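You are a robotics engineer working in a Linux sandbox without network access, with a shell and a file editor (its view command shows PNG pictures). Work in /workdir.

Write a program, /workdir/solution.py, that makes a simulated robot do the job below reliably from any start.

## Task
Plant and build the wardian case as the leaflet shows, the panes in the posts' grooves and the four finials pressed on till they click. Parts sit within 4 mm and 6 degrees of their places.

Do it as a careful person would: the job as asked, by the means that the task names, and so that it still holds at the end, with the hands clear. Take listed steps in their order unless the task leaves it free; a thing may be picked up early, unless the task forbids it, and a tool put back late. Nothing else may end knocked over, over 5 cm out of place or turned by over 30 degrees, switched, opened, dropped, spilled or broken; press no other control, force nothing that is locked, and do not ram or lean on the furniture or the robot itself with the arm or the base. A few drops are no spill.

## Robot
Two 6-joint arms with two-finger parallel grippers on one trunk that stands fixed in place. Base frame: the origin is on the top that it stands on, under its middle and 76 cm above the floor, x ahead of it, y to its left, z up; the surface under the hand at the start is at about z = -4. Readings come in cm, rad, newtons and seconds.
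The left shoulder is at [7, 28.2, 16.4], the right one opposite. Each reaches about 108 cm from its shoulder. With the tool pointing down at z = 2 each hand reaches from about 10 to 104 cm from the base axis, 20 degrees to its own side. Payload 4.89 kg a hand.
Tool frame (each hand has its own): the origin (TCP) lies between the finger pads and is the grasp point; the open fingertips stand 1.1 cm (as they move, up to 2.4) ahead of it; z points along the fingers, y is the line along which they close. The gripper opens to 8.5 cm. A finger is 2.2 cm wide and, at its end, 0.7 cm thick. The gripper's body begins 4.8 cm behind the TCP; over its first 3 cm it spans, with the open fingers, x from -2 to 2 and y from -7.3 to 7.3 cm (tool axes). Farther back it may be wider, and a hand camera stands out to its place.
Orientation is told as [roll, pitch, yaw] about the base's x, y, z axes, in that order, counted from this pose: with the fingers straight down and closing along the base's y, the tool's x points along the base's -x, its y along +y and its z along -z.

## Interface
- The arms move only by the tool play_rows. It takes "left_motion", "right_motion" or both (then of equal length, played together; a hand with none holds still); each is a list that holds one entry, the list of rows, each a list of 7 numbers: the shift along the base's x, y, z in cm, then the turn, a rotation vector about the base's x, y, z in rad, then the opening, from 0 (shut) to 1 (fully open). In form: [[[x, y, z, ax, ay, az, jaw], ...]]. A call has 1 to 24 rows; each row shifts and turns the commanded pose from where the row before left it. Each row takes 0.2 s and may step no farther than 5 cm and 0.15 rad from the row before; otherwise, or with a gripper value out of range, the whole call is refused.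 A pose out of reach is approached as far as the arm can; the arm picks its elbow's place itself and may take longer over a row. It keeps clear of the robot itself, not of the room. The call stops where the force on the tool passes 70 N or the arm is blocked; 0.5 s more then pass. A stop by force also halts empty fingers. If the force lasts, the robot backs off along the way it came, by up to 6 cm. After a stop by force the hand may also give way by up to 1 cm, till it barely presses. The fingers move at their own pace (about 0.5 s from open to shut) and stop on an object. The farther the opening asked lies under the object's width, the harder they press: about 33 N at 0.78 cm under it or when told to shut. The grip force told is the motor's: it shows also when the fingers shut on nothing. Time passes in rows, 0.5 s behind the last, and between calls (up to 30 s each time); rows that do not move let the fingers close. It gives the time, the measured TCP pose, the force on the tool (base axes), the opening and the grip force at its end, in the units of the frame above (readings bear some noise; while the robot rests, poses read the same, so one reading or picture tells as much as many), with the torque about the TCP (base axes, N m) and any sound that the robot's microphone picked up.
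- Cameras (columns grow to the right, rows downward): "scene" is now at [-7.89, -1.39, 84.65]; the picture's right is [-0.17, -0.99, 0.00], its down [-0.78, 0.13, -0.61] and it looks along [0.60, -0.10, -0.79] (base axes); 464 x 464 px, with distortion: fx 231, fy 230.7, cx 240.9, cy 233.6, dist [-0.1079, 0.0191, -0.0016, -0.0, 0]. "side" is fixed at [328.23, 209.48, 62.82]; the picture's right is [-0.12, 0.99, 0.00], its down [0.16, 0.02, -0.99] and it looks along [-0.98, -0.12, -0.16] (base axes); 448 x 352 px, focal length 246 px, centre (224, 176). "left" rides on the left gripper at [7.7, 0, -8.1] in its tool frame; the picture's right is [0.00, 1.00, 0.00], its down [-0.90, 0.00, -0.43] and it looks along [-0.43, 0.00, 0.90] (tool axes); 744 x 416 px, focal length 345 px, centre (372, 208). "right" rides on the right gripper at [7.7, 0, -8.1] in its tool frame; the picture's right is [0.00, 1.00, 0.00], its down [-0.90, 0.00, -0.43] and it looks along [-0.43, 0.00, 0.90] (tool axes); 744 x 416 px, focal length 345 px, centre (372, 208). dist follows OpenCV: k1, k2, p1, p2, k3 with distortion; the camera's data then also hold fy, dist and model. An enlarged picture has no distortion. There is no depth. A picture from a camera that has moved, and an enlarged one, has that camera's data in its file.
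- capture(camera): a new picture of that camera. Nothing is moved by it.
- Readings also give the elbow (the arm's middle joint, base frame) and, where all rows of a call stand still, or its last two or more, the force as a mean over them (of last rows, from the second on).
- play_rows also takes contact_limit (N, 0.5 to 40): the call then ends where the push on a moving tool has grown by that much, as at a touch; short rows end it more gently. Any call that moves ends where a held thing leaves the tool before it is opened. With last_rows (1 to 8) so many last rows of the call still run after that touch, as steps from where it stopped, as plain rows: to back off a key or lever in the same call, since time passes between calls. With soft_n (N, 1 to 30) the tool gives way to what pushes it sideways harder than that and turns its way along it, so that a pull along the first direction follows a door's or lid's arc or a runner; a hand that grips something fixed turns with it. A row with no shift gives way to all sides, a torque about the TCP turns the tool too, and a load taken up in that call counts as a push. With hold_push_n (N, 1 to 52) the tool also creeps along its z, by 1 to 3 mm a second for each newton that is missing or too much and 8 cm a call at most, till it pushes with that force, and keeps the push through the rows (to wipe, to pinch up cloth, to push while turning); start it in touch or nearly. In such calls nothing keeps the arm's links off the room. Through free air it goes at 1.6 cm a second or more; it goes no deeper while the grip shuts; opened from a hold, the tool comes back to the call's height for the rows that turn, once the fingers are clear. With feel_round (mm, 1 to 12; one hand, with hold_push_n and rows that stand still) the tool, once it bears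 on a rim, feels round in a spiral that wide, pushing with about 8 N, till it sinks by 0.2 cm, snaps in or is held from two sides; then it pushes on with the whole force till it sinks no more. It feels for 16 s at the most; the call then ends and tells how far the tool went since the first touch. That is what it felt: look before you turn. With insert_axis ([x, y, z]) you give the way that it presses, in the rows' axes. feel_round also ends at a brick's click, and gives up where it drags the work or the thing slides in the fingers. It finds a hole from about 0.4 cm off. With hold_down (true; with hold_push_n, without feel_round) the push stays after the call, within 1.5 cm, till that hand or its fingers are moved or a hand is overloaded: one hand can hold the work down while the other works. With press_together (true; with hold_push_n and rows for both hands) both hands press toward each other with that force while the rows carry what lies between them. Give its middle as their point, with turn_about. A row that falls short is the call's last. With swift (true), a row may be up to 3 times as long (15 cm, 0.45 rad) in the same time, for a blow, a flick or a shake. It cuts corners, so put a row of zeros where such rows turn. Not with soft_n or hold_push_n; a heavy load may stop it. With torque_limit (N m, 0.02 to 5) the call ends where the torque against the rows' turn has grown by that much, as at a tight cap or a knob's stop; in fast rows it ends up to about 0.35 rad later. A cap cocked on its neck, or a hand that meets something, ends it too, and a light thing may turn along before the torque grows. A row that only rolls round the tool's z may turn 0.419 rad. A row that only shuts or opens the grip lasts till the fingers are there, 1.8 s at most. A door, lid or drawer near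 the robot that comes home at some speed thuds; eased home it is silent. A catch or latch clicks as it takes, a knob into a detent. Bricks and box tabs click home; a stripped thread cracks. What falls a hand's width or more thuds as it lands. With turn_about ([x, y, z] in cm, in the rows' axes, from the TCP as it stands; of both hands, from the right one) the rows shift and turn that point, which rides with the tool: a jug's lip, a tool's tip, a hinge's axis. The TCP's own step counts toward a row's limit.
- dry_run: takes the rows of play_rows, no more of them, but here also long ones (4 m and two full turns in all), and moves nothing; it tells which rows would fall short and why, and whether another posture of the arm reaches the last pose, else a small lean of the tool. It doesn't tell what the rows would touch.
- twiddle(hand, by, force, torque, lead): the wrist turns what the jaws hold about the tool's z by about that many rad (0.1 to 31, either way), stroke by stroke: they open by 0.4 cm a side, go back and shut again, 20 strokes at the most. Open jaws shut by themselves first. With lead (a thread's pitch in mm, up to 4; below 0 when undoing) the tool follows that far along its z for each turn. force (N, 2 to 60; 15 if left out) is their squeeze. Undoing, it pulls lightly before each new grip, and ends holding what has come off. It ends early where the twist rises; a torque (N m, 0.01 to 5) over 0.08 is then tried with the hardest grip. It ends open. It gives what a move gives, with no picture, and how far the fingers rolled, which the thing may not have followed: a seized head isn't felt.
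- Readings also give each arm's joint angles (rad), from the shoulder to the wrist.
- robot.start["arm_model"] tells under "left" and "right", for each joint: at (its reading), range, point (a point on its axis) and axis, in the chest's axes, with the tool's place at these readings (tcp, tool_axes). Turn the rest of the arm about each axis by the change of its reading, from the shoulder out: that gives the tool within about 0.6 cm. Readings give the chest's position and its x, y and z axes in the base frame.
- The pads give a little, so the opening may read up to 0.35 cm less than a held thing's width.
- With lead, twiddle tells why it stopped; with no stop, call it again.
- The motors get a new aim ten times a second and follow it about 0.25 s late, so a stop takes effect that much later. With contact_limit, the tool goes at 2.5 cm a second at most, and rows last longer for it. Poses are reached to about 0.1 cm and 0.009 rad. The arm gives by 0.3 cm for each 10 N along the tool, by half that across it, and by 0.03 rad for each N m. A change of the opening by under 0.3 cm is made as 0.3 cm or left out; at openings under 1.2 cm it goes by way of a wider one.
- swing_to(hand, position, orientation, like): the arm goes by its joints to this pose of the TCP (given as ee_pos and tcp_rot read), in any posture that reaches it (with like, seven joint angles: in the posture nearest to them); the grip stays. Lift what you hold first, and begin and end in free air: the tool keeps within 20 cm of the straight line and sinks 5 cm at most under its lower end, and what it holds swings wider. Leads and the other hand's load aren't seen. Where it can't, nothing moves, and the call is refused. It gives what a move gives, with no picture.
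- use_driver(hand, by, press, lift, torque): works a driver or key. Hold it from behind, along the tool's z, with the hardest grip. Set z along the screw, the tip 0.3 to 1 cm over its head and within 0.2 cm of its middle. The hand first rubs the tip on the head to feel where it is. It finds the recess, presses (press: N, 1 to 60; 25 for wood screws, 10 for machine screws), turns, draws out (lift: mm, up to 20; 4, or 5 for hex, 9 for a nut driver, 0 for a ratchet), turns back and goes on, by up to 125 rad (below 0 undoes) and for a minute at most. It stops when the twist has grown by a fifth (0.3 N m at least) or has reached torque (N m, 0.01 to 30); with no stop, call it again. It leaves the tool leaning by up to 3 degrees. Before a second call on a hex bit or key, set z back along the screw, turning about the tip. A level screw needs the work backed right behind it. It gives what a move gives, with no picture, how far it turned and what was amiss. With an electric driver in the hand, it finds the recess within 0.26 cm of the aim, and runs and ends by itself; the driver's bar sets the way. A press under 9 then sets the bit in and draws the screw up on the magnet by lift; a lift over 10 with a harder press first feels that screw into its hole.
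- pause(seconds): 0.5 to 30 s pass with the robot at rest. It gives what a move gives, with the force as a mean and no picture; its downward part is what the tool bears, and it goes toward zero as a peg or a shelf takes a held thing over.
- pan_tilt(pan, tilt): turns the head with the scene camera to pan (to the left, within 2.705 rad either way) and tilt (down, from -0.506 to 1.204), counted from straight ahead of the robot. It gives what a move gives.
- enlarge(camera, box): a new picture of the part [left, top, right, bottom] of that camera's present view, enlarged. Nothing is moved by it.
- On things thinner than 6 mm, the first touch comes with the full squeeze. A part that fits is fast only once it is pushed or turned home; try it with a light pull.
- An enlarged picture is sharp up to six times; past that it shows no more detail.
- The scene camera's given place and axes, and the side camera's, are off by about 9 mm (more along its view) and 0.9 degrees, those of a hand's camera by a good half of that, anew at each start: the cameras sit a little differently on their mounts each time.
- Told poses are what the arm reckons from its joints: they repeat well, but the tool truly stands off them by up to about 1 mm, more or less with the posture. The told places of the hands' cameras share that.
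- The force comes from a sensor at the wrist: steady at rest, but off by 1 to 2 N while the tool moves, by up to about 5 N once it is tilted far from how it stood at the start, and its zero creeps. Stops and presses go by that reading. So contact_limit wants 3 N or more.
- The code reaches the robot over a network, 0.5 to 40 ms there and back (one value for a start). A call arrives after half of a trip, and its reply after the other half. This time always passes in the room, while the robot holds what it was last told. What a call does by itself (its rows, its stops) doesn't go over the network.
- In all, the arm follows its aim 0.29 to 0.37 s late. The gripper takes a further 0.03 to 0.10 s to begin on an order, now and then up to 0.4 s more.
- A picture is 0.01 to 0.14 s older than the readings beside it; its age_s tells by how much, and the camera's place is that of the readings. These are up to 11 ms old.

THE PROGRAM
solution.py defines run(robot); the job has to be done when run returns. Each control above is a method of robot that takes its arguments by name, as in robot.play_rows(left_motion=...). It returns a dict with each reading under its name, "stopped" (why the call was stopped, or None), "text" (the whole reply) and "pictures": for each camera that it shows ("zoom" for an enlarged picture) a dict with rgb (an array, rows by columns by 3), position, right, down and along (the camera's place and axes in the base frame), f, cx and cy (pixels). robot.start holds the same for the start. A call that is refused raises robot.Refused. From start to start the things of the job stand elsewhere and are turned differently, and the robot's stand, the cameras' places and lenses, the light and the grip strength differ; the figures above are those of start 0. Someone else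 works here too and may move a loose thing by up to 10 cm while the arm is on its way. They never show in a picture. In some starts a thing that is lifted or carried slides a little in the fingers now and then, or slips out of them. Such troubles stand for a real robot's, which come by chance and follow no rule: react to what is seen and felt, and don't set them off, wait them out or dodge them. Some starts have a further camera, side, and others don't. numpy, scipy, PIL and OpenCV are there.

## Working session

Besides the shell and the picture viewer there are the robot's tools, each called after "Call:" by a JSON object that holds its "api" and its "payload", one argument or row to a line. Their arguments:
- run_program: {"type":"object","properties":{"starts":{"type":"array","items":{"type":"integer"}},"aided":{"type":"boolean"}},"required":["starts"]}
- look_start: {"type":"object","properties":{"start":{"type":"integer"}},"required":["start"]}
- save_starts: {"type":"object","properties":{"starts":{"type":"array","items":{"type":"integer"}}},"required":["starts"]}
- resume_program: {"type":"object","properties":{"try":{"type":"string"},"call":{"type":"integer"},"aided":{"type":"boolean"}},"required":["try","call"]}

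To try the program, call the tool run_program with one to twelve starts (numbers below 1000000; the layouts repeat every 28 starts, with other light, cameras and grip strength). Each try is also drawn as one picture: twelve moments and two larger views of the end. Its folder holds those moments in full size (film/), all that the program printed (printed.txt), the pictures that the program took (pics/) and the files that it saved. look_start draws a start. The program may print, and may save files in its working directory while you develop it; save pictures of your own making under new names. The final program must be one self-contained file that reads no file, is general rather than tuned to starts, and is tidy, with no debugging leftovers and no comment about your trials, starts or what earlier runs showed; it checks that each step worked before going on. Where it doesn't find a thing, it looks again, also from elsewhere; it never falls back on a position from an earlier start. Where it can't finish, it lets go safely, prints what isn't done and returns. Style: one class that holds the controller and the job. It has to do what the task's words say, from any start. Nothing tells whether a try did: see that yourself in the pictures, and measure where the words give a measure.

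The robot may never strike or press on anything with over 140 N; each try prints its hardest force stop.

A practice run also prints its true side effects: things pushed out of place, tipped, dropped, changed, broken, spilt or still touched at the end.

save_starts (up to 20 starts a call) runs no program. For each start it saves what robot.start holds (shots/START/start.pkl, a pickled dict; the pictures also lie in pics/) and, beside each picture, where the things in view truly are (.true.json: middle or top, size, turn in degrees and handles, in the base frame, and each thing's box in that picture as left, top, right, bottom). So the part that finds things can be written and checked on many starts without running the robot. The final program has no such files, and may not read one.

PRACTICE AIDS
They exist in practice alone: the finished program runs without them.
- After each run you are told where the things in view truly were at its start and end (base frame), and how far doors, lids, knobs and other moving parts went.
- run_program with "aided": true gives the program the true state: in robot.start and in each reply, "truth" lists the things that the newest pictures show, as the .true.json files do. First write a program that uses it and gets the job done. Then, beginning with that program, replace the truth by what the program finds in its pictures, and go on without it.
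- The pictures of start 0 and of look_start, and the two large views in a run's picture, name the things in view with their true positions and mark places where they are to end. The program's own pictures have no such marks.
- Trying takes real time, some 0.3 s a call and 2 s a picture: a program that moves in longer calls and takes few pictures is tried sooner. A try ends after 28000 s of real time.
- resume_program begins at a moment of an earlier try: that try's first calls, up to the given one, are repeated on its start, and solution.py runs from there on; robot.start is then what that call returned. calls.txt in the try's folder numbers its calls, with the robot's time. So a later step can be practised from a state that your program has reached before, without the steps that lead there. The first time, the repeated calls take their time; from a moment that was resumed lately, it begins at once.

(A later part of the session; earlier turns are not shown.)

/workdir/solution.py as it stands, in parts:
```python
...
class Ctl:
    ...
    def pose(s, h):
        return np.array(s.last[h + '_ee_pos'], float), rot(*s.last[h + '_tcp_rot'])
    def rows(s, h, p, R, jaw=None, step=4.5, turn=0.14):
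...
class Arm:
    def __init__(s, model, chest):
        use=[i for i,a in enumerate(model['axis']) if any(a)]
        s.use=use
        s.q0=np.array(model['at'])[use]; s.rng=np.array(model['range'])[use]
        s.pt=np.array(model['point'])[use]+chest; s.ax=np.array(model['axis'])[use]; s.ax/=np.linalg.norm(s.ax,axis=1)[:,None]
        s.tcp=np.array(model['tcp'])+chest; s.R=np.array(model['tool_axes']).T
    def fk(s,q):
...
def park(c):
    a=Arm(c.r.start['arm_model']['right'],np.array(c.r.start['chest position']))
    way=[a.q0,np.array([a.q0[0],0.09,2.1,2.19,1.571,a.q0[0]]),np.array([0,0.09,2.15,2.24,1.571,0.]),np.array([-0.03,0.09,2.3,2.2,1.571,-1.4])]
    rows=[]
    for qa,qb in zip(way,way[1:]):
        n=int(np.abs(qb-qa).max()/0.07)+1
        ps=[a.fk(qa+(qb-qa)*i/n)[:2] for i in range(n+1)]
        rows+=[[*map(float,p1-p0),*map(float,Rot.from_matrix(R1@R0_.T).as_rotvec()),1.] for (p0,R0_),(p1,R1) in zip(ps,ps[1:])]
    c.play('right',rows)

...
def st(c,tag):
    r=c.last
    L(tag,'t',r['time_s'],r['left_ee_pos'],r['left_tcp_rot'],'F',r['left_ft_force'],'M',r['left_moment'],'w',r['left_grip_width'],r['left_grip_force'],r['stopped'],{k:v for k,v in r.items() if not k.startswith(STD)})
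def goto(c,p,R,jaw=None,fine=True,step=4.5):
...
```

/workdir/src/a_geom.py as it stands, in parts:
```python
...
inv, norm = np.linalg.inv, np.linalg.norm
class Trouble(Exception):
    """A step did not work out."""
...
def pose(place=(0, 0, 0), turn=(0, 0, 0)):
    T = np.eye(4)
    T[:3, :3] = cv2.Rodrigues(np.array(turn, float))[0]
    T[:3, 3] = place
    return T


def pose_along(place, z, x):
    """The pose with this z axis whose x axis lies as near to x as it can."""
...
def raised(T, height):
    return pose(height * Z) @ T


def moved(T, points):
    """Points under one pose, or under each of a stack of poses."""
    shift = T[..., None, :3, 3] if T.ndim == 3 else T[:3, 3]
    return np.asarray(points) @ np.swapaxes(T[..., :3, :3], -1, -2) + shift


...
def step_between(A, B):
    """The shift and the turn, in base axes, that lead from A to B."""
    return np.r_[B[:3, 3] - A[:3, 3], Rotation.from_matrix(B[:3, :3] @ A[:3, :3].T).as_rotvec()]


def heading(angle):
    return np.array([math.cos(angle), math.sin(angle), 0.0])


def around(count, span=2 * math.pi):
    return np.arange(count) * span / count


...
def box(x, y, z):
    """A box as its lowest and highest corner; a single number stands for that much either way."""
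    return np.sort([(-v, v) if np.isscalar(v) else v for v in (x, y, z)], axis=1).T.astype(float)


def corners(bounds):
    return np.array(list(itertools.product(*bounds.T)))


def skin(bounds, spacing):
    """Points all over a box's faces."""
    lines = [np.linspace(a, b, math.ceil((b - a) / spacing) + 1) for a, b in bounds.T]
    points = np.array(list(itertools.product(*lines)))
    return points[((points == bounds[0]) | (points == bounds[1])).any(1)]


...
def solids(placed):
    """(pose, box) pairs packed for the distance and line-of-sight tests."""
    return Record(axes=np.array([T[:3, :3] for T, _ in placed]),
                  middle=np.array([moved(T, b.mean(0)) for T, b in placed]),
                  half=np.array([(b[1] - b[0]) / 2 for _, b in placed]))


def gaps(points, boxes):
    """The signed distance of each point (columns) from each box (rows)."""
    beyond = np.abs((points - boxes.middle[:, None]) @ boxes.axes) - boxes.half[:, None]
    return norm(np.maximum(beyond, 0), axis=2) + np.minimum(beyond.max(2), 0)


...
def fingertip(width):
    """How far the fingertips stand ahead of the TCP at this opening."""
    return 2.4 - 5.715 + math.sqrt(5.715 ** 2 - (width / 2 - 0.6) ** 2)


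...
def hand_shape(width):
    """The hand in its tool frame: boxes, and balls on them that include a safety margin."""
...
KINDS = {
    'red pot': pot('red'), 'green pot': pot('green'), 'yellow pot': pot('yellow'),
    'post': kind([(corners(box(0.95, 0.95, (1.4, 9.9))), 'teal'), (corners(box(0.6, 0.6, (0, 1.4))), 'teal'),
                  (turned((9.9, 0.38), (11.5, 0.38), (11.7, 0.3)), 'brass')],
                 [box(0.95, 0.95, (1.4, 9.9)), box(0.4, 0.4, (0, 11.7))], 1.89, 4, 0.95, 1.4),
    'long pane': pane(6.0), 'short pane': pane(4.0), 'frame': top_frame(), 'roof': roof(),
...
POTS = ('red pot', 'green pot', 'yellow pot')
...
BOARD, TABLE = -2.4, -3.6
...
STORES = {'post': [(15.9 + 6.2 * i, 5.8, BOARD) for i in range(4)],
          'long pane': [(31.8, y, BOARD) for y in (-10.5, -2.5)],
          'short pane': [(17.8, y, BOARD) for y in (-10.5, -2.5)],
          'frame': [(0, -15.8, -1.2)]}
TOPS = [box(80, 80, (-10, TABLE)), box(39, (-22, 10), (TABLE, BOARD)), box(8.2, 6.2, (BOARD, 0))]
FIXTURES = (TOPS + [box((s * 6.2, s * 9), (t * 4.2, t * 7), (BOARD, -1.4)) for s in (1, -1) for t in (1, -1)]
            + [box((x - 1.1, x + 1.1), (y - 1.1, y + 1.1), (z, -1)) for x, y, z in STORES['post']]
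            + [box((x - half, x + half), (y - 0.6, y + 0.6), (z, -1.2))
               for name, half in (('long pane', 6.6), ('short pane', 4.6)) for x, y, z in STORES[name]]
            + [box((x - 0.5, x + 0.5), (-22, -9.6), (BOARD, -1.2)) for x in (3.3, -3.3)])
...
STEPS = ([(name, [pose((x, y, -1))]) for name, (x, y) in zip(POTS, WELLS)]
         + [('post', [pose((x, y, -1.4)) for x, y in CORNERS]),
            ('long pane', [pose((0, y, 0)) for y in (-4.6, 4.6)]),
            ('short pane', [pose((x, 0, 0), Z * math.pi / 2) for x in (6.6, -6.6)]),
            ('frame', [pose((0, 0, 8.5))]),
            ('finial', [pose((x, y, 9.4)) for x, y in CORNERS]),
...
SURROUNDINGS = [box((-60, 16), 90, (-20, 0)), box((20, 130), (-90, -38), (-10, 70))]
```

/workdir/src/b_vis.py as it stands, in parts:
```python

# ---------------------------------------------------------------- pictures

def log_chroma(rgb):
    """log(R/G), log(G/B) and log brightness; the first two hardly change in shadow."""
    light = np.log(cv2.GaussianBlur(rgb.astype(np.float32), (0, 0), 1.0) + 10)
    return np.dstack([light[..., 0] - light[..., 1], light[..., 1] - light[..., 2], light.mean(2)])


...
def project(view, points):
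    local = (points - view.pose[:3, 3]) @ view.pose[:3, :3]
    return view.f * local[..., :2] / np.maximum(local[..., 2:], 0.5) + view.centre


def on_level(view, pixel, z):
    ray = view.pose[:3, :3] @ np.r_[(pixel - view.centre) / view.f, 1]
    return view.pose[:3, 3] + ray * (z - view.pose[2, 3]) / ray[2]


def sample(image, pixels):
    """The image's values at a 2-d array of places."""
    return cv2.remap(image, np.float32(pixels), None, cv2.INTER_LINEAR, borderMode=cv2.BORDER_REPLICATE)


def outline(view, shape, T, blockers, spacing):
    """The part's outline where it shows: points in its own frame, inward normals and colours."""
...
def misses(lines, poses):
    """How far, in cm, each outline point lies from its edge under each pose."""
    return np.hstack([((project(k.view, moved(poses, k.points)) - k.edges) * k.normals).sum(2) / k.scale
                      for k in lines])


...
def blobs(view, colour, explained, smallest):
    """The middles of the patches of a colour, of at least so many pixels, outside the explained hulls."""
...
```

```bash
cd /workdir/src; cat > c_ctl.py <<'E'


def spot_plinth(view):
    """Likely poses of the plinth: dark oblongs of its size with light wood all round."""
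    cell, origin = 0.4, np.array([10.0, -45.0])
    grid = np.dstack([*np.meshgrid(np.arange(250), np.arange(225)), np.zeros((225, 250))]) * cell
    a, _, shade = np.moveaxis(sample(view.chroma, project(view, grid + (*origin, -1))), 2, 0)
    u, v = np.meshgrid(*[np.arange(-36, 37) * cell] * 2)
    peaks = []
    for yaw in around(18, math.pi) - math.pi / 2:
        out = np.maximum(np.abs(u * math.cos(yaw) + v * math.sin(yaw)) - 8.2,
                         np.abs(v * math.cos(yaw) - u * math.sin(yaw)) - 6.2)
        inner, ring = np.float32(out < -0.4), np.float32((out > 0.8) & (out < 3))
        inner, ring = inner / inner.sum(), ring / ring.sum()
        level = cv2.filter2D(shade, -1, inner)
        spread = np.sqrt(np.maximum(cv2.filter2D(shade ** 2, -1, inner) - level ** 2, 0))
        score = (np.minimum(cv2.filter2D(shade, -1, ring) - level, 1.2) - spread
                 + 3 * np.minimum(cv2.filter2D(a, -1, inner - ring), 0.1))
        for _ in range(3):
            row, column = np.unravel_index(score.argmax(), score.shape)
            peaks.append((score.max(), pose((*(origin + (column * cell, row * cell)), -0.4), Z * yaw)))
            cv2.circle(score, (int(column), int(row)), 20, -9, -1)
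    poses = []
    for _, T in sorted(peaks, key=lambda peak: -peak[0]):
        if all(norm(T[:3, 3] - other[:3, 3]) > 8 for other in poses):
            poses.append(T)
    return poses[:3]


# ---------------------------------------------------------------- grasps

def upright(T):
    return T[2, 2] > 0.9


def lowest(shape, T):
    return min(moved(T, points)[:, 2].min() for points, _ in shape.pieces)


def lying(shape, place, angle):
    """The part on its side with its middle over the place and its top toward the angle."""
    return pose_along(place + shape.radius * Z - heading(angle) * shape.middle[2], heading(angle), Z)


def grasps(part):
    """Ways to take the part, the handiest first: the tool's pose, the width held, and a cost."""
    shape, T, ways = part.shape, part.pose, []

    def add(pad, depth, toward, leans, width=shape.width, cost=0.0):
        """Pads at a point and fingertips deeper by depth; the hand leans along a level direction."""
        for lean, side in itertools.product(np.radians(leans), (1, -1)):
            z = -Z * math.cos(lean) - toward * math.sin(lean)
            deep = depth(lean) if callable(depth) else depth
            tool = pose_along(pad + z * (deep - fingertip(width)), z, side * toward)
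            ways.append(Record(tool=tool, width=width, cost=cost + 0.5 * abs(lean) + 0.1 * side * toward[0]))

    def over_ground(lean):
        return min(0.8, (shape.radius - 0.13 - 1.1 * abs(math.sin(lean))) / math.cos(lean))

    x, y, axis = T[:3, 0], T[:3, 1], T[:3, 2]
    wide = (0, 10, -10, 20, -20, 28, -28, 35, -35, 42, -42)
    if not upright(T):
        toward = axis * (1, 1, 0) / norm(axis[:2])
        if part.name == 'finial':
            add(moved(T, 1.0 * Z), over_ground, toward, (20, 10), cost=-0.3)
            add(moved(T, 0.7 * Z), over_ground, toward, (30,), cost=-0.2)
            add(moved(T, 0.7 * Z), over_ground, toward, (0, -20))
            add(moved(T, 1.35 * Z), over_ground, np.cross(Z, toward), (0, 15, -15, 28, -28), 2.7, 0.4)
        elif part.name == 'post':
            add(moved(T, 6.6 * Z), over_ground, toward, (35, 25, 15, 0, -20))
        else:
            add(moved(T, 2.8 * Z), over_ground, toward, (45, 35, 55), cost=-0.4)
            add(moved(T, 2.8 * Z), over_ground, toward, (20, 0, -20))
    elif part.name == 'post':
        for toward in (x, y):
            add(moved(T, 6.8 * Z), 0.9, toward, wide)
    elif 'pane' in part.name:
        for along in (0, 2.2, -2.2):
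            add(moved(T, (along, 0, 6.6)), 1.2, x, wide, cost=0.08 * abs(along))
    elif part.name == 'frame':
        for rail in (4.65, -4.65):
            add(moved(T, (0, rail, 0)), 0.3, x, (0,), cost=-0.02 * moved(T, rail * Y)[1])
    else:
        height = {'roof': 4.95, 'finial': 0.4}.get(part.name, 1.6)
        for angle in around(12, math.pi):
            add(moved(T, height * Z), 0.0, moved(T, heading(angle)) - T[:3, 3], (0,))
            if part.name in POTS:
                add(moved(T, 2.7 * Z), 0.8, heading(angle), (20, -20), cost=0.3)
    return sorted(ways, key=lambda way: way.cost)


# ---------------------------------------------------------------- the robot and its job

class CaseBuilder:
    HOVER = 7.5      # how far over a grasp the hand stops to look
    TIGHT = 0.15     # the least room that a plan must leave round the hand
    ROOMY = 0.9      # room beyond which more is no better
    SEEN = 0.45      # the share of an outline that has to match

    def __init__(self, robot):
        self.robot, self.reply = robot, robot.start
        chest = pose(robot.start['chest position'])
        chest[:3, :3] = np.transpose(robot.start['chest axes'])
        self.arms = {side: self.read_arm(robot.start['arm_model'][side], chest) for side in ('left', 'right')}
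        self.lenses = {name: self.read_picture(robot.start['pictures'][name]) for name in ('left', 'scene')}
        self.lenses['left'].pose = inv(self.tool()) @ self.lenses['left'].pose
        self.mount_error = {name: np.eye(4) for name in self.lenses}
        self.board_colour = {name: np.zeros(3, np.float32) for name in self.lenses}
        self.opening = 8.5
        self.sounds = ''
        self.kit = pose((60, 0, -0.4))
        self.parts = []
        self.held = self.grasp = None      # the part in the fingers, and its pose in the tool frame

    # ------------------------------------------------------------ the arm's model

    @staticmethod
    def read_arm(model, chest):
        used = [i for i, axis in enumerate(model['axis']) if any(axis)]
        axes = np.array(model['axis'])[used] @ chest[:3, :3].T
        tool = pose(model['tcp'])
        tool[:3, :3] = Rotation.from_matrix(np.transpose(model['tool_axes'])).as_matrix()
        return Record(used=used, at=np.array(model['at'])[used], range=np.array(model['range'])[used],
                      points=moved(chest, np.array(model['point'])[used]),
                      axes=axes / norm(axes, axis=1)[:, None], tool=chest @ tool)

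    def tool(self, side='left'):
        T = pose(self.reply[side + '_ee_pos'])
        T[:3, :3] = Rotation.from_euler('xyz', self.reply[side + '_tcp_rot']).as_matrix() * (-1, 1, -1)
        return T

    def joints(self):
        return np.array(self.reply['left_joint angles'])[self.arms['left'].used]

    def forward(self, joints, side='left'):
        """The tool's pose at these joint angles, a point on each joint's axis, and the axes."""
        arm, T, points, axes = self.arms[side], np.eye(4), [], []
        for point, axis, angle in zip(arm.points, arm.axes, joints - arm.at):
            points.append(moved(T, point))
            axes.append(T[:3, :3] @ axis)
            joint = pose(turn=axis * angle)
            joint[:3, 3] = point - joint[:3, :3] @ point
            T = T @ joint
        return T @ arm.tool, np.array(points), np.array(axes)

    def inverse(self, goal):
        """The left arm's joints for a pose, elbow up and well within their ranges; else None."""
        joints, arm = np.array([0.5, 0.3, 1.7, 2.0, math.pi / 2, 0.0]), self.arms['left']
        for _ in range(25):
            T, points, axes = self.forward(joints)
            miss = np.r_[goal[:3, 3] - T[:3, 3], 30 * (goal[:3, 2] - T[:3, 2])]
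            if np.abs(miss).max() < 0.02:
                break
            slope = np.c_[np.cross(axes, T[:3, 3] - points), 30 * np.cross(axes, T[:3, 2])][:5]
            change = np.linalg.solve(slope @ slope.T + 0.5 * np.eye(5), slope @ miss)
            joints[:5] += change * min(1, 0.4 / np.abs(change).max())
        else:
            return None
        joints[5] = math.atan2(np.cross(T[:3, 0], goal[:3, 0]) @ axes[5], T[:3, 0] @ goal[:3, 0])
        low, high = arm.range[:, 0] + 0.15, arm.range[:, 1] - 0.15
        low[2], low[4], high[4] = 0.35, 0.4, math.pi - 0.4
        return joints if ((joints > low) & (joints < high)).all() else None

    def arm_balls(self, T, joints):
        """Balls that cover the wrist and the forearm."""
        points = self.forward(joints)[1]
        wrist = moved(T, np.outer(np.arange(14, 27, 3), -Z))
        links = np.vstack([np.linspace(wrist[-1], points[4], 3), np.linspace(points[4], points[3], 3),
                           np.linspace(points[3], points[2], 6)])
        return np.vstack([np.c_[wrist, [4.1] * len(wrist)], np.c_[links, [6.0] * len(links)]])

    # ------------------------------------------------------------ what is in the way

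    def obstacles(self, but=None, opaque=False, more=()):
        """Everything known, as (pose, box) pairs."""
        parts = [p for p in (*self.parts, *more)
                 if p is not but and p is not self.held and not (opaque and p.shape.clear)]
        return ([(self.kit, b) for b in FIXTURES] + [(p.pose, b) for p in parts for b in p.shape.boxes]
                + [(np.eye(4), b) for b in SURROUNDINGS] + [(self.tool('right'), box((-6, 10.5), 8, (-32, 3)))])

    def room(self, T, joints, opening, boxes, floor=-99.0, load=None):
        """The least gap between the arm, with its load, and the boxes; the floor may be nearly touched."""
        balls = hand_shape(round(opening, 1)).balls
        if load is not None:
            balls = np.vstack([balls, np.c_[load, np.zeros(len(load))]])
        balls = np.vstack([np.c_[moved(T, balls[:, :3]), balls[:, 3]], self.arm_balls(T, joints)])
        tops = boxes.middle[:, 2] + (np.abs(boxes.axes[:, 2]) * boxes.half).sum(1)
        least = (gaps(balls[:, :3], boxes) - balls[:, 3]).min(1)
        return np.where((tops < floor + 0.25) & (least > -0.05), np.maximum(least, self.ROOMY), least).min()

    def ease(self, tool, opening, boxes, floor, rise):
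        """The room left on a way straight down to the tool pose; negative if it is out of reach."""
        joints = self.inverse(tool)
        least = -9.0 if joints is None else self.room(tool, joints, opening, boxes, floor)
        if least < self.TIGHT:
            return least
        if self.inverse(raised(tool, rise)) is None:
            return -9.0
        return min(self.ROOMY, least, *(self.room(raised(tool, h), joints, opening, boxes, floor) for h in (2, 5)))

    def plan_put(self, part, grasp, goals, boxes, spin=True):
        """The best of the goal poses, in any of the part's like turns, for a part held in this way."""
        shape, ways, best = part.shape, [], None
        for rank, goal in enumerate(goals):
            for angle in around(shape.spins if spin and upright(goal) else 1):
                seat = goal @ pose(turn=Z * angle)
                tool = seat @ inv(grasp)
                backward = max(0.0, -tool[0, 2]) + max(0.0, tool[1, 2])
                ways.append((0.1 * rank + 0.05 * (1 + tool[0, 0]) + 0.3 * backward, seat, tool))
        for cost, seat, tool in sorted(ways, key=lambda way: way[0]):
            if best and self.ROOMY - cost <= best.worth:
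                break
            if tool[2, 2] < 0.05:
                room = self.ease(tool, shape.width + 1.3, boxes, lowest(shape, seat), shape.entry + 5)
                if room >= self.TIGHT and (not best or room - cost > best.worth):
                    best = Record(seat=seat, worth=room - cost)
        return best

    def plan(self, part, goals, boxes=None):
        """The best grasp from which the part can be brought to one of the goals, or None."""
        boxes = boxes or solids(self.obstacles(but=part))
        floor, best = lowest(part.shape, part.pose), None
        for way in grasps(part):
            if best and self.ROOMY - way.cost <= best.worth + 0.1:
                break
            for margin, cost in ((1.7, 0.0), (0.9, 0.3)):
                room = self.ease(way.tool, way.width + margin, boxes, floor, self.HOVER)
                if room < self.TIGHT or (best and room - cost - way.cost <= best.worth):
                    continue
                put = self.plan_put(part, inv(way.tool) @ part.pose, goals, boxes) if goals else Record(worth=9)
                if not put:
                    break
                worth = min(room - cost, put.worth + 0.3) - way.cost
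                if not best or worth > best.worth:
                    best = Record(tool=way.tool, width=way.width, opening=way.width + margin, worth=worth)
        return best

    # ------------------------------------------------------------ moving

    def play(self, steps, side='left', **options):
        """Plays rows of shifts and turns; tells whether a touch ended them."""
        jaw = self.opening / 8.5 if side == 'left' else 1.0
        rows = [[*map(float, step), float(np.clip(jaw, 0, 1))] for step in steps]
        for first in range(0, len(rows), 24):
            self.reply = self.robot.play_rows(**{side + '_motion': [rows[first:first + 24]]}, **options)
            self.sounds += str(self.reply.get('heard', ''))
            stopped = self.reply['stopped']
            if self.held and self.reply['left_grip_width'] < 0.5 * self.held.shape.width and not self.opening:
                raise Trouble(f'the {self.held.name} slipped from the fingers')
            if stopped and 'as much as was asked' not in stopped:
                raise Trouble(stopped)
            if stopped:
                return True
        return False

    def set_jaws(self, opening):
        self.opening = opening
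        self.play(np.zeros((2, 6)))
        return self.reply['left_grip_width']

    def straight(self, goal, stride=2.0, **options):
        step = step_between(self.tool(), goal)
        count = max(1, math.ceil(norm(step[:3]) / stride), math.ceil(norm(step[3:]) / 0.1))
        return self.play([step / count] * count, **options)

    def settle(self, goal, point=(0, 0, 2.4)):
        """Corrects the pose until a point of the tool frame is where the goal has it."""
        for _ in range(3):
            if norm(moved(self.tool(), point) - moved(goal, point)) < 0.05:
                break
            self.straight(goal)

    def lower(self, depth, limit, slow=1.0):
        """Goes down until it touches, slowly over the first and the last stretch."""
        ends = min(depth / 2, slow)
        quick = math.ceil((depth - 2 * ends) / 0.35)
        drops = [ends / math.ceil(ends / 0.1)] * math.ceil(ends / 0.1)
        drops = drops + [(depth - 2 * ends) / max(quick, 1)] * quick + drops
        return self.play([(0, 0, -drop, 0, 0, 0) for drop in drops], contact_limit=limit)

    def joint_path(self, stations, side='left'):
        path = [stations[0]]
        for a, b in zip(stations, stations[1:]):
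            way = step_between(self.forward(a, side)[0], self.forward(b, side)[0])
            count = math.ceil(max(np.abs(b - a).max() / 0.1, norm(way[:3]) / 3, 1))
            path += list(np.linspace(a, b, count + 1)[1:])
        return path, [self.forward(joints, side)[0] for joints in path]

    def follow(self, poses, side='left'):
        """Follows a path of the arm's model, and makes up on the way for its offset at the start."""
        offset = step_between(self.tool(side), poses[0]) / (len(poses) - 1)
        steps = []
        for a, b in zip(poses, poses[1:]):
            step = step_between(a, b) + offset
            count = math.ceil(max(norm(step[:3]) / 4.5, norm(step[3:]) / 0.14, 1))
            steps += [step / count] * count
        self.play(steps, side)

    def travel(self, goal):
        """Goes to a pose by the lowest way on which the arm and its load keep clear of everything."""
        start, last = self.tool(), self.inverse(goal)
        if last is None:
            raise Trouble('a pose is out of reach')
        boxes, opening, load = solids(self.obstacles()), self.reply['left_grip_width'], None
        if self.held:
            load = moved(self.grasp, np.vstack([skin(b, 1.5) for b in self.held.shape.boxes]))
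        opening = max(opening, self.opening)
        needed = min(2.0, self.room(start, self.joints(), opening, boxes, load=load) - 0.3,
                     self.room(goal, last, opening, boxes, load=load) - 0.3)
        for lift in (0, 3, 6, 10, 15, 20, 26):
            level, stations = min(start[2, 3], goal[2, 3]) + lift, [self.joints()]
            for T in (T for T in (start, goal) if T[2, 3] < level):
                over = (self.inverse(pose((-back, 0, level - T[2, 3])) @ T) for back in (0, 4, 8, 14))
                stations += itertools.islice((joints for joints in over if joints is not None), 1)
            path, poses = self.joint_path(stations + [last])
            if all(self.room(T, joints, opening, boxes, load=load) >= needed for joints, T in zip(path, poses)):
                break
        else:
            raise Trouble('there is no free way')
        self.follow(poses)
        if norm(step_between(self.tool(), goal) * (1, 1, 1, 10, 10, 10)) > 1.5:
            raise Trouble('the arm fell short of its pose')

    def park_right_arm(self):
        """Folds the right arm low beside the board without drawing its elbow back."""
        now = self.arms['right'].at
        stations = [now, (now[0], 0.09, 2.1, 2.19, math.pi / 2, now[0]), (0, 0.09, 2.15, 2.24, math.pi / 2, 0),
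                    (-0.03, 0.09, 2.3, 2.2, math.pi / 2, -1.4)]
        self.follow(self.joint_path(np.array(stations), 'right')[1], 'right')

    # ------------------------------------------------------------ looking

    @staticmethod
    def read_picture(picture):
        T = pose(picture['position'])
        T[:3, :3] = Rotation.from_matrix(np.c_[picture['right'], picture['down'], picture['along']]).as_matrix()
        return Record(rgb=picture['rgb'], pose=T, f=picture['f'],
                      centre=np.array([picture['cx'], picture['cy']]) - 0.5)

    def snap(self, camera, points, most=6.0):
        """A picture, enlarged as far as it still holds the points."""
        lens = self.lenses[camera]
        mount = self.tool() @ lens.pose if camera == 'left' else lens.pose
        pixels = project(Record(pose=mount @ self.mount_error[camera], f=lens.f, centre=lens.centre), points)
        size = np.array(lens.rgb.shape[1::-1])
        low, high = np.clip(pixels.min(0), 0, size), np.clip(pixels.max(0), 0, size)
        half = size / 2 / np.clip((size / (high - low + 1)).min(), 1, most)
        middle = np.clip((low + high) / 2, half, size - half)
        reply = self.robot.enlarge(camera=camera, box=[int(round(v)) for v in (*(middle - half), *(middle + half))])
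        view = self.read_picture(reply['pictures']['zoom'])
        view.camera, view.told, view.maps = camera, view.pose, {}
        view.pose = view.told @ self.mount_error[camera]
        view.soft = cv2.GaussianBlur(view.rgb.astype(np.float32), (0, 0), 0.8)
        view.chroma = log_chroma(view.rgb) - self.board_colour[camera]
        view.balls = self.arm_balls(self.tool(), self.joints())
        view.hand = [(self.tool(), b) for b in hand_shape(round(self.reply['left_grip_width'], 1)).boxes]
        return view

    def aim(self, point, distance, angle, tilt):
        """Points the hand camera at a point, its view tilted from the vertical toward the angle."""
        z = heading(angle) * math.sin(tilt) - Z * math.cos(tilt)
        camera = pose_along(point - distance * z, z, heading(angle + math.pi / 2))
        self.travel(camera @ inv(self.lenses['left'].pose))

    def match(self, views, part, guesses, reach, slack, frame=None):
        others = self.obstacles(but=part, opaque=True)
        return fit(views, [solids(others + view.hand) for view in views], part.shape, guesses, reach, slack, frame)

    def views_of(self, shape, poses, margin, cameras=('left', 'scene')):
        points = np.vstack([moved(T, shape.corners) for T in poses])
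        points = np.vstack([points + margin * way for way in (X, -X, Y, -Y)])
        return [self.snap(camera, points, 4.0 if camera == 'left' else 6.0) for camera in cameras]

    def find_kit(self):
        """Finds the plinth in the scene camera, or else from above, and confirms it from near by."""
        plinth = Record(shape=KINDS['plinth'])
        bench = corners(box((25, 100), 35, (-2, -2)))
        for camera, y in (('scene', 0), ('left', 0), ('left', 20), ('left', -15)):
            if camera == 'left':
                self.aim(np.array([60, y, -2]), 50, -math.pi / 2, 0.1)
            for self.kit in spot_plinth(self.snap(camera, bench)):
                if self.inverse(raised(self.kit @ pose(turn=Y * math.pi), 15)) is None:
                    continue
                self.aim(self.kit[:3, 3], 30, -math.pi / 2, 0.2)
                view = self.views_of(plinth.shape, [self.kit], 4, ['left'])[0]
                found = fit([view], [solids(view.hand)], plinth.shape,
                            [pose(shift) @ self.kit for shift in itertools.product((-2, 0, 2), (-2, 0, 2), (0,))],
                            (1.2, 1.2, 1, 0, 0, 0.12), (3, 3, 2, 0.01, 0.01, 0.2))
                if found.support > self.SEEN:
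                    self.kit = pose(found.pose[:3, 3], Z * math.atan2(found.pose[1, 0], found.pose[0, 0]))
                    return
        raise Trouble('the plinth was not found')

    def calibrate(self):
        """Solves for the plinth's pose and both cameras' mounts from many views of the plinth's rims."""
        shape, lines = KINDS['plinth'], []

        def watch(camera, spread):
            view = self.views_of(shape, [self.kit], 2 + spread, [camera])[0]
            shifts = itertools.product({-spread, 0, spread}, {-spread, 0, spread}, (0,))
            found = fit([view], [solids(view.hand)], shape, [pose(s) @ self.kit for s in shifts],
                        (1.4, 1.4, 0.8, 0, 0, 0.04), (2, 2, 2, 0.02, 0.02, 0.03))
            lines.extend(found.lines if found.support > self.SEEN else [])

        def residuals(v):
            for line in lines:
                error = v[4:10] if line.view.camera == 'left' else v[10:]
                line.view.pose = line.view.told @ pose(error[:3], error[3:])
            miss = misses(lines, pose(v[:3], Z * v[3])[None])[0] * np.hstack([k.worth for k in lines])
            return np.r_[miss / 0.02, v[4:] / np.repeat((0.4, 0.008, 0.4, 0.008), 3)]

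        for along, angle, tilt in ((0, -1.57, 0.44), (-11, -1.57, 0), (11, -1.57, 0), (0, -2.9, 0.44),
                                   (0, 0, 0), (0, 0, 0.8), (0, 0, 0.44), (0, 1.4, 0.44)):
            self.aim(self.kit[:3, 3] + along * X, 27, angle, tilt)
            watch('left', 0)
        self.aim(self.kit[:3, 3] + (-10, 22, 0), 35, 0, 0.44)
        watch('scene', 2.5)
        if len(lines) < 6 or lines[-1].view.camera != 'scene':
            raise Trouble('the cameras could not be calibrated')
        first = np.r_[self.kit[:3, 3], math.atan2(self.kit[1, 0], self.kit[0, 0]), np.zeros(12)]
        v = least_squares(residuals, first, loss='soft_l1', x_scale='jac').x
        self.kit = pose(v[:3], Z * v[3])
        self.mount_error = {'left': pose(v[4:7], v[7:10]), 'scene': pose(v[10:13], v[13:])}
        wood = moved(self.kit, skin(box((-16, 12), (-9, 9), (BOARD, BOARD)), 1.0))
        wood = wood[np.abs((wood - self.kit[:3, 3]) @ self.kit[:3, 0]) > 9.5]
        for camera in self.lenses:
            seen = np.vstack([sample(k.view.chroma, project(k.view, wood)[None])[0]
                              for k in lines if k.view.camera == camera])
            self.board_colour[camera][:2] = np.median(seen[seen[:, 2] >= np.median(seen[:, 2]), :2], 0)

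    def levels(self, place):
        """The heights of the tops on which a thing near this place may rest."""
        x, y, _ = moved(inv(self.kit), place)
        found = []
        for top in TOPS[::-1]:
            inside = min(x - top[0, 0], top[1, 0] - x, y - top[0, 1], top[1, 1] - y)
            if inside > -2.0:
                found.append(self.kit[2, 3] + top[1, 2])
            if inside > 2.0:
                break
        return found

    def resting_poses(self, shape, view, pixel):
        """The ways in which a part that shows at this pixel may stand or lie."""
        poses = []
        for level in self.levels(on_level(view, pixel, self.kit[2, 3] + BOARD + 1)):
            if shape.spins != 4:
                foot = on_level(view, pixel, level + shape.middle[2]) - shape.middle
                poses += [pose(foot, Z * a) for a in around(1 if shape.spins == 24 else 12, math.pi)]
            if shape.radius:
                place = on_level(view, pixel, level + shape.radius) - shape.radius * Z
                poses += [lying(shape, place, a) for a in around(10)]
        return poses

    def lacking(self, name):
        return len(dict(STEPS)[name]) - sum(p.name == name for p in self.parts)

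    def survey(self, needed=()):
        """Looks over the board from above for the parts not yet seated; again if needed ones lack."""
        views = []
        for shift in ((0, 0, 0), (11, 4, 0), (-6, -5, 0)):
            for x, y in ((-32, 5), (-32, -14), (-8, -14), (16, -14), (16, 5), (-8, 5)):
                point = moved(self.kit, np.add((x, y, BOARD), shift))
                try:
                    self.aim(point, 36, *((0, 0.3) if point[0] > 75 else (-math.pi / 2, 0)))
                except Trouble:
                    continue
                views.append(self.snap('left', point + corners(box(15, 14, 0))))
            self.parts = [p for p in self.parts if p.seated]
            self.find_parts(views)
            if not any(self.lacking(name) for name in needed):
                return

    def find_parts(self, views):
        def candidate(name, guesses, reach):
            part = Record(name=name, shape=KINDS[name], seated=False)
            middle = moved(guesses[0], part.shape.middle)
            off_centre = [np.abs(project(v, middle) / v.rgb.shape[1::-1] - 0.5).max() for v in views]
            near = [views[i] for i in np.argsort(off_centre)[:3] if off_centre[i] < 0.5]
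            found = self.match(near, part, guesses, reach, (3, 3, 0.1, 0.01, 0.01, 0.5))
            part.pose, part.support = found.pose, found.support
            return part

        def accept(candidates):
            for part in sorted(candidates, key=lambda p: -p.support):
                middle = moved(part.pose, part.shape.middle)[None]
                if part.support > self.SEEN and self.lacking(part.name) and (
                        gaps(middle, solids(self.obstacles())).min() > 0.1):
                    self.parts.append(part)

        for name, places in STORES.items():
            if self.lacking(name):
                accept([candidate(name, [self.kit @ pose(p)], (0.6, 0.6, 0, 0, 0, 0.03)) for p in places])
        for name in ('frame', 'roof', *POTS, 'post', 'finial'):
            shape, tried, candidates = KINDS[name], [], []
            for view in views if self.lacking(name) else ():
                explained = [moved(p.pose, corners(b + np.array([[-0.3], [0.3]])))
                             for p in self.parts for b in p.shape.boxes]
                for pixel in blobs(view, shape.pieces[0][1], explained, 0.6 * (view.f / 36) ** 2):
                    guesses = self.resting_poses(shape, view, pixel)
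                    place = on_level(view, pixel, self.kit[2, 3] + BOARD + 1)
                    if guesses and all(norm(place - other) > 1.0 for other in tried):
                        tried.append(place)
                        spread = 1.0 if name == 'finial' else 2.2
                        turn = 0.35 if shape.radius else 0.14
                        candidates.append(candidate(name, guesses, (spread, spread, 0, 0, 0, turn)))
            accept(candidates)

    def locate(self, part):
        """Measures a resting part from near by; tells by how much it is off from where it was thought."""
        shape, guesses = part.shape, [part.pose]
        middle = moved(part.pose, shape.middle)
        if not upright(part.pose):
            guesses.append(pose(middle, Z * math.pi) @ pose(-middle) @ part.pose)
        if shape.spins == 24 and not part.seated:
            floor = lowest(shape, part.pose)
            guesses += [raised(T, z - floor) for z in self.levels(middle) if abs(z - floor) > 0.6 for T in guesses]
        turn = 0.0 if shape.spins == 24 and upright(part.pose) else 0.2
        found = self.match(self.views_of(shape, [part.pose], 2.0), part, guesses,
                           (1.2, 1.2, 0.1, 0, 0, turn), (2, 2, 0.08, 0.005, 0.005, turn + 0.001))
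        if found.support < self.SEEN:
            raise Trouble(f'the {part.name} is not where it was')
        shift = norm(moved(found.pose, shape.corners) - moved(part.pose, shape.corners), axis=1).max()
        part.pose = found.pose
        return shift

    def measure_held(self):
        """Measures how the part lies in the fingers; tells how far it has slid since the last time."""
        part, tool = self.held, self.tool()
        expected = tool @ self.grasp
        guesses = [raised(expected, -slid) for slid in (0, 1, 2, 3)]
        twist = 0.02 if part.name == 'post' or 'pane' in part.name else 0.1
        found = self.match(self.views_of(part.shape, [guesses[0], guesses[2]], 1.0), part, guesses,
                           (0.6, 0.1, 0.6, 0.02, 0.15, twist), (1, 0.08, 1, 0.02, 0.15, twist), tool @ pose(1.5 * Z))
        if found.support < self.SEEN - 0.1:
            raise Trouble(f'the {part.name} does not show in the fingers')
        part.pose, self.grasp = found.pose, inv(tool) @ found.pose
        return norm(found.pose[:3, 3] - expected[:3, 3])
E
cat > d_job.py <<'E'

    # ------------------------------------------------------------ handling

    def take(self, part, goals):
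        """Grips a part in a way that suits the goals, looking again on the way to it."""
        for _ in range(4):
            plan = self.plan(part, goals)
            if not plan:
                raise Trouble(f'there is no room to take the {part.name}')
            grasp, self.opening = inv(plan.tool) @ part.pose, plan.opening
            self.travel(raised(plan.tool, self.HOVER))
            if self.locate(part) > 0.7:
                continue
            tool = part.pose @ inv(grasp)
            self.straight(raised(tool, self.HOVER - 0.5))
            touched = self.straight(raised(tool, 1.0), 0.5, contact_limit=4)
            if not touched:
                self.settle(raised(tool, 1.0))
                touched = self.lower(1.0, 4) and self.tool()[2, 3] > tool[2, 3] + 0.3
            if touched or self.locate(part) > 0.5:
                self.straight(raised(self.tool(), self.HOVER))
                continue
            if abs(self.set_jaws(0.0) - plan.width) > 0.1 + 0.15 * plan.width:
                self.set_jaws(plan.opening)
                raise Trouble(f'the fingers missed the {part.name}')
            self.held, self.grasp = part, inv(tool) @ part.pose
            return
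        raise Trouble(f'the {part.name} could not be reached')

    def release(self):
        part, self.held = self.held, None
        self.set_jaws(self.reply['left_grip_width'] + 1.3)
        self.straight(raised(self.tool(), 1.0), 0.5)
        self.straight(raised(self.tool(), self.HOVER - 1.0))
        return part

    def pick_up(self, part, goals):
        """Takes a part and lifts it; one that has slid far is set back and taken afresh."""
        for _ in range(4):
            self.take(part, goals)
            start = self.tool()
            self.straight(raised(start, 2.0), 0.5)
            self.straight(raised(start, self.HOVER), 1.5)
            if self.measure_held() < 1.2:
                return
            rest = start @ self.grasp
            self.straight(raised(start, 4.5))
            self.lower(4.5, 4, 0.1)
            part.pose = self.tool() @ self.grasp
            self.release()
        raise Trouble(f'the {part.name} keeps sliding in the fingers')

    def show_held(self, seat):
        """Holds the part well over its seat, turned so that the scene camera sees much of it."""
        shape, lens, ways = self.held.shape, self.lenses['scene'], []
        others = self.obstacles(opaque=True)
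        load = moved(self.grasp, np.vstack([skin(b, 1.5) for b in shape.boxes]))
        for angle in (0, 0.7, -0.7, 1.4, -1.4):
            for height in np.arange(shape.entry + 3.5, 22, 2.0):
                T = raised(pose(seat[:3, 3], Z * angle) @ pose(-seat[:3, 3]) @ seat, height)
                tool = T @ inv(self.grasp)
                joints = self.inverse(tool)
                if joints is None:
                    break
                if self.room(tool, joints, shape.width, solids(self.obstacles()), load=load) > 2.5:
                    view = Record(**vars(lens), balls=self.arm_balls(tool, joints))
                    hand = [(tool, b) for b in hand_shape(round(shape.width, 1)).boxes]
                    shown = len(outline(view, shape, T, solids(others + hand), 0.2).points)
                    face_on = 0.4 + abs(tool[:3, 1] @ lens.pose[:3, 2])
                    ways.append(((5 + shown) * face_on * (1 - 0.05 * np.abs(joints - self.joints()).max()), tool))
                    break
        if not ways:
            raise Trouble(f'there is no room over the seat of the {self.held.name}')
        self.travel(max(ways, key=lambda way: way[0])[1])

    def off_seat(self, part, seat):
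        """How far the part is beside and over its seat, and how much it leans."""
        shift = part.pose[:3, 3] - seat[:3, 3]
        return norm(shift[:2]), shift[2], norm(np.cross(part.pose[:3, 2], seat[:3, 2]))

    def put(self, goals):
        """Lowers the held part into one of the goals, feels it seat, and lets go.  Returns the seat."""
        part, boxes = self.held, solids(self.obstacles())
        for aside in ((0, 0), (0, 0), (0.15, 0), (-0.15, 0), (0, 0.15), (0, -0.15)):
            plan = self.plan_put(part, self.grasp, goals, boxes)
            if plan:
                self.show_held(plan.seat)
                self.measure_held()
                plan = (self.plan_put(part, self.grasp, [plan.seat], boxes, spin=False)
                        or self.plan_put(part, self.grasp, goals, boxes))
            if not plan:
                raise Trouble(f'there is no room to set the {part.name} down')
            seat = plan.seat
            above = part.shape.entry + 0.5 if upright(seat) else 0.8
            tool = pose((*aside, above)) @ seat @ inv(self.grasp)
            self.travel(raised(tool, 3.0))
            if not self.straight(tool, 0.3, contact_limit=4):
                self.settle(tool, self.grasp[:3, 3])
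                self.lower(above + 0.4, 6, 1.5)
            self.measure_held()
            beside, over, _ = self.off_seat(part, seat)
            if beside < 0.4 and over < max(0.35, 0.45 * (above - 0.5)):
                self.release()
                part.pose = seat
                return seat
            self.straight(raised(self.tool(), above + 3.0 - over), 0.7)
        raise Trouble(f'the {part.name} does not go into its seat')

    def free_places(self, part, standing):
        """Poses for the part on the open end of the board, the roomiest places first."""
        boxes = solids(self.obstacles(but=part)[len(TOPS) - 1:])
        grid = moved(self.kit, np.array(list(itertools.product(range(-34, -13, 2), range(-16, 7, 2), [BOARD]))))
        worth = np.minimum(gaps(grid + Z, boxes).min(0), 9) - 0.02 * norm(grid - part.pose[:3, 3], axis=1)
        places = []
        for place in grid[np.argsort(-worth)]:
            if all(norm(place - other) > 5 for other in places):
                places.append(place)
        if standing:
            return [pose(place) for place in places[:3]]
        return [lying(part.shape, place, a) for place in places[:2] for a in around(8)]

    def set_aside(self, part, seats, boxes=None):
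        """Moves a part to an open place from which it can be brought to its seat."""
        for standing in (True, False) if part.name != 'finial' or upright(part.pose) else (False,):
            if part.name == 'post' and standing:
                continue
            goals = (T for T in self.free_places(part, standing)
                     if self.plan(Record(name=part.name, shape=part.shape, pose=T), seats, boxes))
            goals = list(itertools.islice(goals, 3))
            if goals and self.plan(part, goals):
                self.pick_up(part, goals)
                self.put(goals)
                return True
        return False

    # ------------------------------------------------------------ the job

    def open_seats(self, name):
        """The seats for parts of this kind that are still empty."""
        seats = [self.kit @ T for T in dict(STEPS)[name]]
        frames = [p.pose for p in self.parts if p.name == 'frame' and p.seated]
        if frames and name == 'roof':
            seats = [pose((*frames[0][:2, 3], seats[0][2, 3]), Z * math.atan2(frames[0][1, 0], frames[0][0, 0]))]
        return [T for T in seats if not any(p.seated and p.name == name and norm(p.pose[:3, 3] - T[:3, 3]) < 2
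                                            for p in self.parts)]

    def make_room(self):
        """Moves away the finials that the built case would shut in."""
        built = [Record(shape=KINDS[name], pose=self.kit @ T) for name, seats in STEPS[:7] for T in seats]
        staying = [p for p in self.parts if p.name in ('finial', 'roof')]
        for part in [p for p in staying if p.name == 'finial']:
            everything, self.parts = self.parts, staying
            boxes = solids(self.obstacles(but=part, more=built))
            self.parts = everything
            later = self.plan(part, None, boxes)
            if not later or later.worth < 0.3:
                self.set_aside(part, self.open_seats('finial'), boxes)

    def check_seated(self, part, seat):
        """Looks at a part that was let go in its seat."""
        found = self.match(self.views_of(part.shape, [seat], 2.0), part, [seat],
                           (0.3, 0.3, 0.5, 0.03, 0.03, 0.03), (0.3, 0.3, 0.5, 0.03, 0.03, 0.03))
        if found.support > self.SEEN - 0.1:
            part.pose = found.pose
        part.seated = True

    def click_home(self, part):
        """Takes a finial that sits on its pin from above, and presses it down until it clicks."""
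        self.take(part, None)
        for force in (22, 30, 38):
            if 'snap' not in self.sounds:
                self.play([(0, 0, -0.08, 0, 0, 0)] * 24, contact_limit=force)
        self.release()
        if 'snap' not in self.sounds:
            raise Trouble('a finial did not click')

    def seat_one(self, name):
        """Brings one part of this kind to its seat, or at least to where it can be taken for that."""
        seats = self.open_seats(name)
        loose = sorted((p for p in self.parts if p.name == name and not p.seated), key=lambda p: p.pose[0, 3])
        if not loose:
            raise Trouble(f'no {name} was found')
        for part in loose:
            if self.plan(part, seats):
                self.pick_up(part, seats)
                self.sounds = ''
                seat = self.put(seats)
                self.check_seated(part, seat)
                if name == 'finial':
                    self.click_home(part)
                return
        if not any(part.shape.radius and self.set_aside(part, seats) for part in loose):
            raise Trouble(f'there is no room to take the {name}')

    def back_off(self):
        """Sets down whatever is still held, and rises clear."""
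        if self.held and self.reply['left_grip_width'] > 0.5 * self.held.shape.width:
            self.lower(25, 4, 0.1)
        self.held = None
        self.set_jaws(self.reply['left_grip_width'] + 1.3)
        self.straight(raised(self.tool(), self.HOVER))

    def persist(self, finished, action, needed):
        """Repeats an action until its aim is met; after a trouble it looks the board over anew."""
        troubles = 0
        for _ in range(24):
            if finished():
                return
            try:
                action()
            except Trouble as trouble:
                print('trouble:', trouble)
                troubles += 1
                self.back_off()
                if troubles > 6:
                    raise
                self.survey(needed)
        raise Trouble('the work makes no headway')

    def build(self):
        self.park_right_arm()
        self.find_kit()
        self.calibrate()
        self.survey(dict(STEPS))
        self.make_room()
        for name, _ in STEPS:
            self.persist(lambda: not self.open_seats(name), lambda: self.seat_one(name), [name])

    def run(self):
        try:
            self.build()
        except (Trouble, self.robot.Refused) as trouble:
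            undone = ', '.join(name for name, _ in STEPS if self.open_seats(name))
            print(f'stopped: {trouble}; not done: {undone}')


def run(robot):
    CaseBuilder(robot).run()
E
cat > hooks.py <<'E'


# ======== dev hooks
import pickle as _pk, time as _tm, traceback as _tb
np.set_printoptions(precision=2,suppress=True,linewidth=200)
_LF=open('log.txt','w'); _S=Record(me=None,views=[],fits=[],truth=[],depth=0,t0=_tm.process_time())
def L(*a): print('%6.1f'%(_S.me.reply['time_s'] if _S.me else 0),' '*_S.depth+' '.join(map(str,a)),file=_LF,flush=True)
def _dump(): _pk.dump(dict(views=_S.views,fits=_S.fits,kit=_S.me.kit),open('log.pkl','wb'))
class _Robot:
    def __init__(s,r): s._r=r; s.start=r.start; s.Refused=r.Refused; s.n=0
    def __getattr__(s,k):
        def f(**a):
            r=getattr(s._r,k)(**a); s.n+=1
            if 'truth' in r and k=='enlarge': _S.truth=r['truth']
            if k=='play_rows':
                x={q:v for q,v in r.items() if not q.startswith(('time_s','left_','right_','chest','head ','stopped','text','pictures','truth','left joints','right joints','stops so far'))}
                if x or r['stopped']: L('EV',s.n,str(r['stopped'])[:75],x,r['left_ee_pos'],'F',r['left_ft_force'],'w',r['left_grip_width'])
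            return r
        return f
_snap=CaseBuilder.snap
def snap(self,*a,**k):
    v=_snap(self,*a,**k); v.id=len(_S.views); v.truth=_S.truth
    _S.views.append(dict({q:getattr(v,q) for q in('pose','told','f','centre','camera','balls','hand','truth')},ref=self.board_colour[v.camera].copy(),call=self.robot.n)); return v
CaseBuilder.snap=snap
_fit=fit
_NM={'red pot':'nerve','green pot':'fern','yellow pot':'pep','long pane':'long glass','short pane':'short glass'}
_H={'post':5.85,'long pane':4.2,'short pane':4.2,'frame':0.4,'roof':3.2,'finial':1.35,'red pot':3.0,'green pot':3.4,'yellow pot':3.1,'plinth':-1.2,'pin':0}
def fit(views,blockers,shape,guesses,reach,slack,frame=None):
    t=_tm.process_time(); r=_fit(views,blockers,shape,guesses,reach,slack,frame); name=[k for k,v in KINDS.items() if v is shape][0]
    c=moved(r.pose,Z*_H[name]); T=[t for v in views for t in v.truth if _NM.get(name,name) in t['name']]; e=''
    if T: T=min(T,key=lambda t:norm(c-t['centre'])); e='err %s tyaw %s tilt %s'%(c-T['centre'],T['yaw'],T['tilt'])
    _S.fits.append(dict(name=name,views=[v.id for v in views],blockers=[vars(b) for b in blockers],guesses=guesses,reach=reach,slack=slack,frame=frame,pose=r.pose,support=r.support,truth=T,caller=_tb.extract_stack()[-3].name))
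    ax=r.pose[:3,0 if upright(r.pose) else 2]
    L('fit#%d'%(len(_S.fits)-1),name,'sup %.2f'%r.support,[len(k.points) for k in r.lines],c,'yaw %.1f tilt %.1f'%(math.degrees(math.atan2(ax[1],ax[0])),math.degrees(math.acos(min(1,r.pose[2,2])))),e,'%.1fs'%(_tm.process_time()-t))
    return r
def _wrap(n):
    f=getattr(CaseBuilder,n)
    def g(self,*a,**k):
        L(n,'call',self.robot.n,*[getattr(x,'name',x) for x in a if isinstance(x,(str,Record)) and (isinstance(x,str) or hasattr(x,'name'))]); _S.depth+=1
        try: r=f(self,*a,**k)
        except Trouble as e: L('TROUBLE',n,e); raise
        finally: _S.depth-=1
        if n=='calibrate': L('kit',self.kit[:3,3],'yaw %.2f'%math.degrees(self.kit[1,0]),{k:(v[:3,3],np.degrees(cv2.Rodrigues(v[:3,:3])[0].ravel())) for k,v in self.mount_error.items()},self.board_colour)
        if n=='survey': L('parts',[(p.name,moved(p.pose,p.shape.middle).round(1).tolist()) for p in self.parts if not p.seated and p.name not in STORES],'lacking',{n:self.lacking(n) for n,_ in STEPS if self.lacking(n)})
        if n=='take': L(' tool',self.tool()[:3,3],'z',self.tool()[:3,2],'x',self.tool()[:3,0],'w',self.reply['left_grip_width'],self.reply['left_grip_force'])
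        if n in('seat_one','survey'): _dump()
        return r
    setattr(CaseBuilder,n,g)
for _n in ('find_kit','calibrate','survey','take','put','set_aside','seat_one','click_home','back_off','check_seated','make_room'): _wrap(_n)
def run(robot):
    me=_S.me=CaseBuilder(_Robot(robot))
    try: me.run()
    finally: _dump(); L('cpu',_tm.process_time()-_S.t0)
E
cat > build.sh <<'E'
#!/bin/bash
cd /workdir/src; cat a_geom.py b_vis.py c_ctl.py d_job.py > ../dev/main.py
if [ "$1" = final ]; then cp ../dev/main.py ../solution.py; else cat ../dev/main.py hooks.py $1 > ../solution.py; fi
python3 -m py_compile ../solution.py
E
chmod +x build.sh; cat > x_survey.py <<'E'
def _b(self):
    self.park_right_arm(); self.find_kit(); self.calibrate(); self.survey()
CaseBuilder.build=_b
E
./build.sh x_survey.py
cd ../dev; cat > /tmp/t.py <<'E'
import sys,time; sys.path.insert(0,'/workdir/dev')
from main import *; import pickle
d=pickle.load(open('/workdir/shots/0/start.pkl','rb'))
b=CaseBuilder(Record(start=d)); print(b.lenses['left'].pose.round(2))
t=time.time(); T=b.tool(); q=b.inverse(T); print(q,b.joints(),time.time()-t)
t=time.time(); print(b.room(T,q,3,solids(b.obstacles())),len(hand_shape(3).balls)); t=time.time(); b.room(T,q,3,solids(b.obstacles())); print(time.time()-t)
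for s in range(0,32):
    d=pickle.load(open(f'/workdir/shots/{s}/start.pkl','rb')); v=CaseBuilder.read_picture(d['pictures']['scene']); v.chroma=log_chroma(v.rgb)
    P=spot_plinth(v); print(s,[(p[:2,3].round(0).tolist(),round(math.degrees(math.asin(p[1,0])))) for p in P[:1]],end='; ')
E
python3 /tmp/t.py
```

```text
[[ 0.   -0.9  -0.43  7.76]
 [ 1.    0.    0.    0.02]
 [-0.   -0.43  0.9  -8.17]
 [ 0.    0.    0.    1.  ]]
[-0.07060147 -0.12482712  1.74696083  1.62003923  1.57095734 -0.07065171] [-0.07  -0.124  1.747  1.62   1.571 -0.07 ] 0.002393960952758789
34.00911570568481 720
0.004020214080810547
0 [([70.0, -29.0], 20)]; 1 [([96.0, 35.0], 20)]; 2 [([76.0, -34.0], -20)]; 3 [([76.0, -34.0], -10)]; 4 [([86.0, -23.0], -10)]; 5 [([85.0, -23.0], -10)]; 6 [([90.0, -22.0], -10)]; 7 [([80.0, -36.0], 0)]; 8 [([63.0, -9.0], 80)]; 9 [([70.0, -27.0], 60)]; 10 [([67.0, -26.0], 20)]; 11 [([94.0, 45.0], -90)]; 12 [([82.0, -20.0], -10)]; 13 [([72.0, -29.0], 50)]; 14 [([100.0, -26.0], -10)]; 15 [([87.0, -25.0], -10)]; 16 [([90.0, -26.0], -10)]; 17 [([88.0, -25.0], -10)]; 18 [([78.0, -19.0], -10)]; 19 [([110.0, -45.0], -70)]; 20 [([83.0, -30.0], 10)]; 21 [([109.0, -36.0], 10)]; 22 [([83.0, -27.0], -20)]; 23 [([68.0, -30.0], 20)]; 24 [([60.0, 4.0], 0)]; 25 [([59.0, 3.0], 0)]; 26 [([85.0, -28.0], -20)]; 27 [([76.0, -29.0], 80)]; 28 [([78.0, -36.0], 0)]; 29 [([105.0, 32.0], 10)]; 30 [([110.0, -45.0], -80)]; 31 [([70.0, -35.0], 50)]; 
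```

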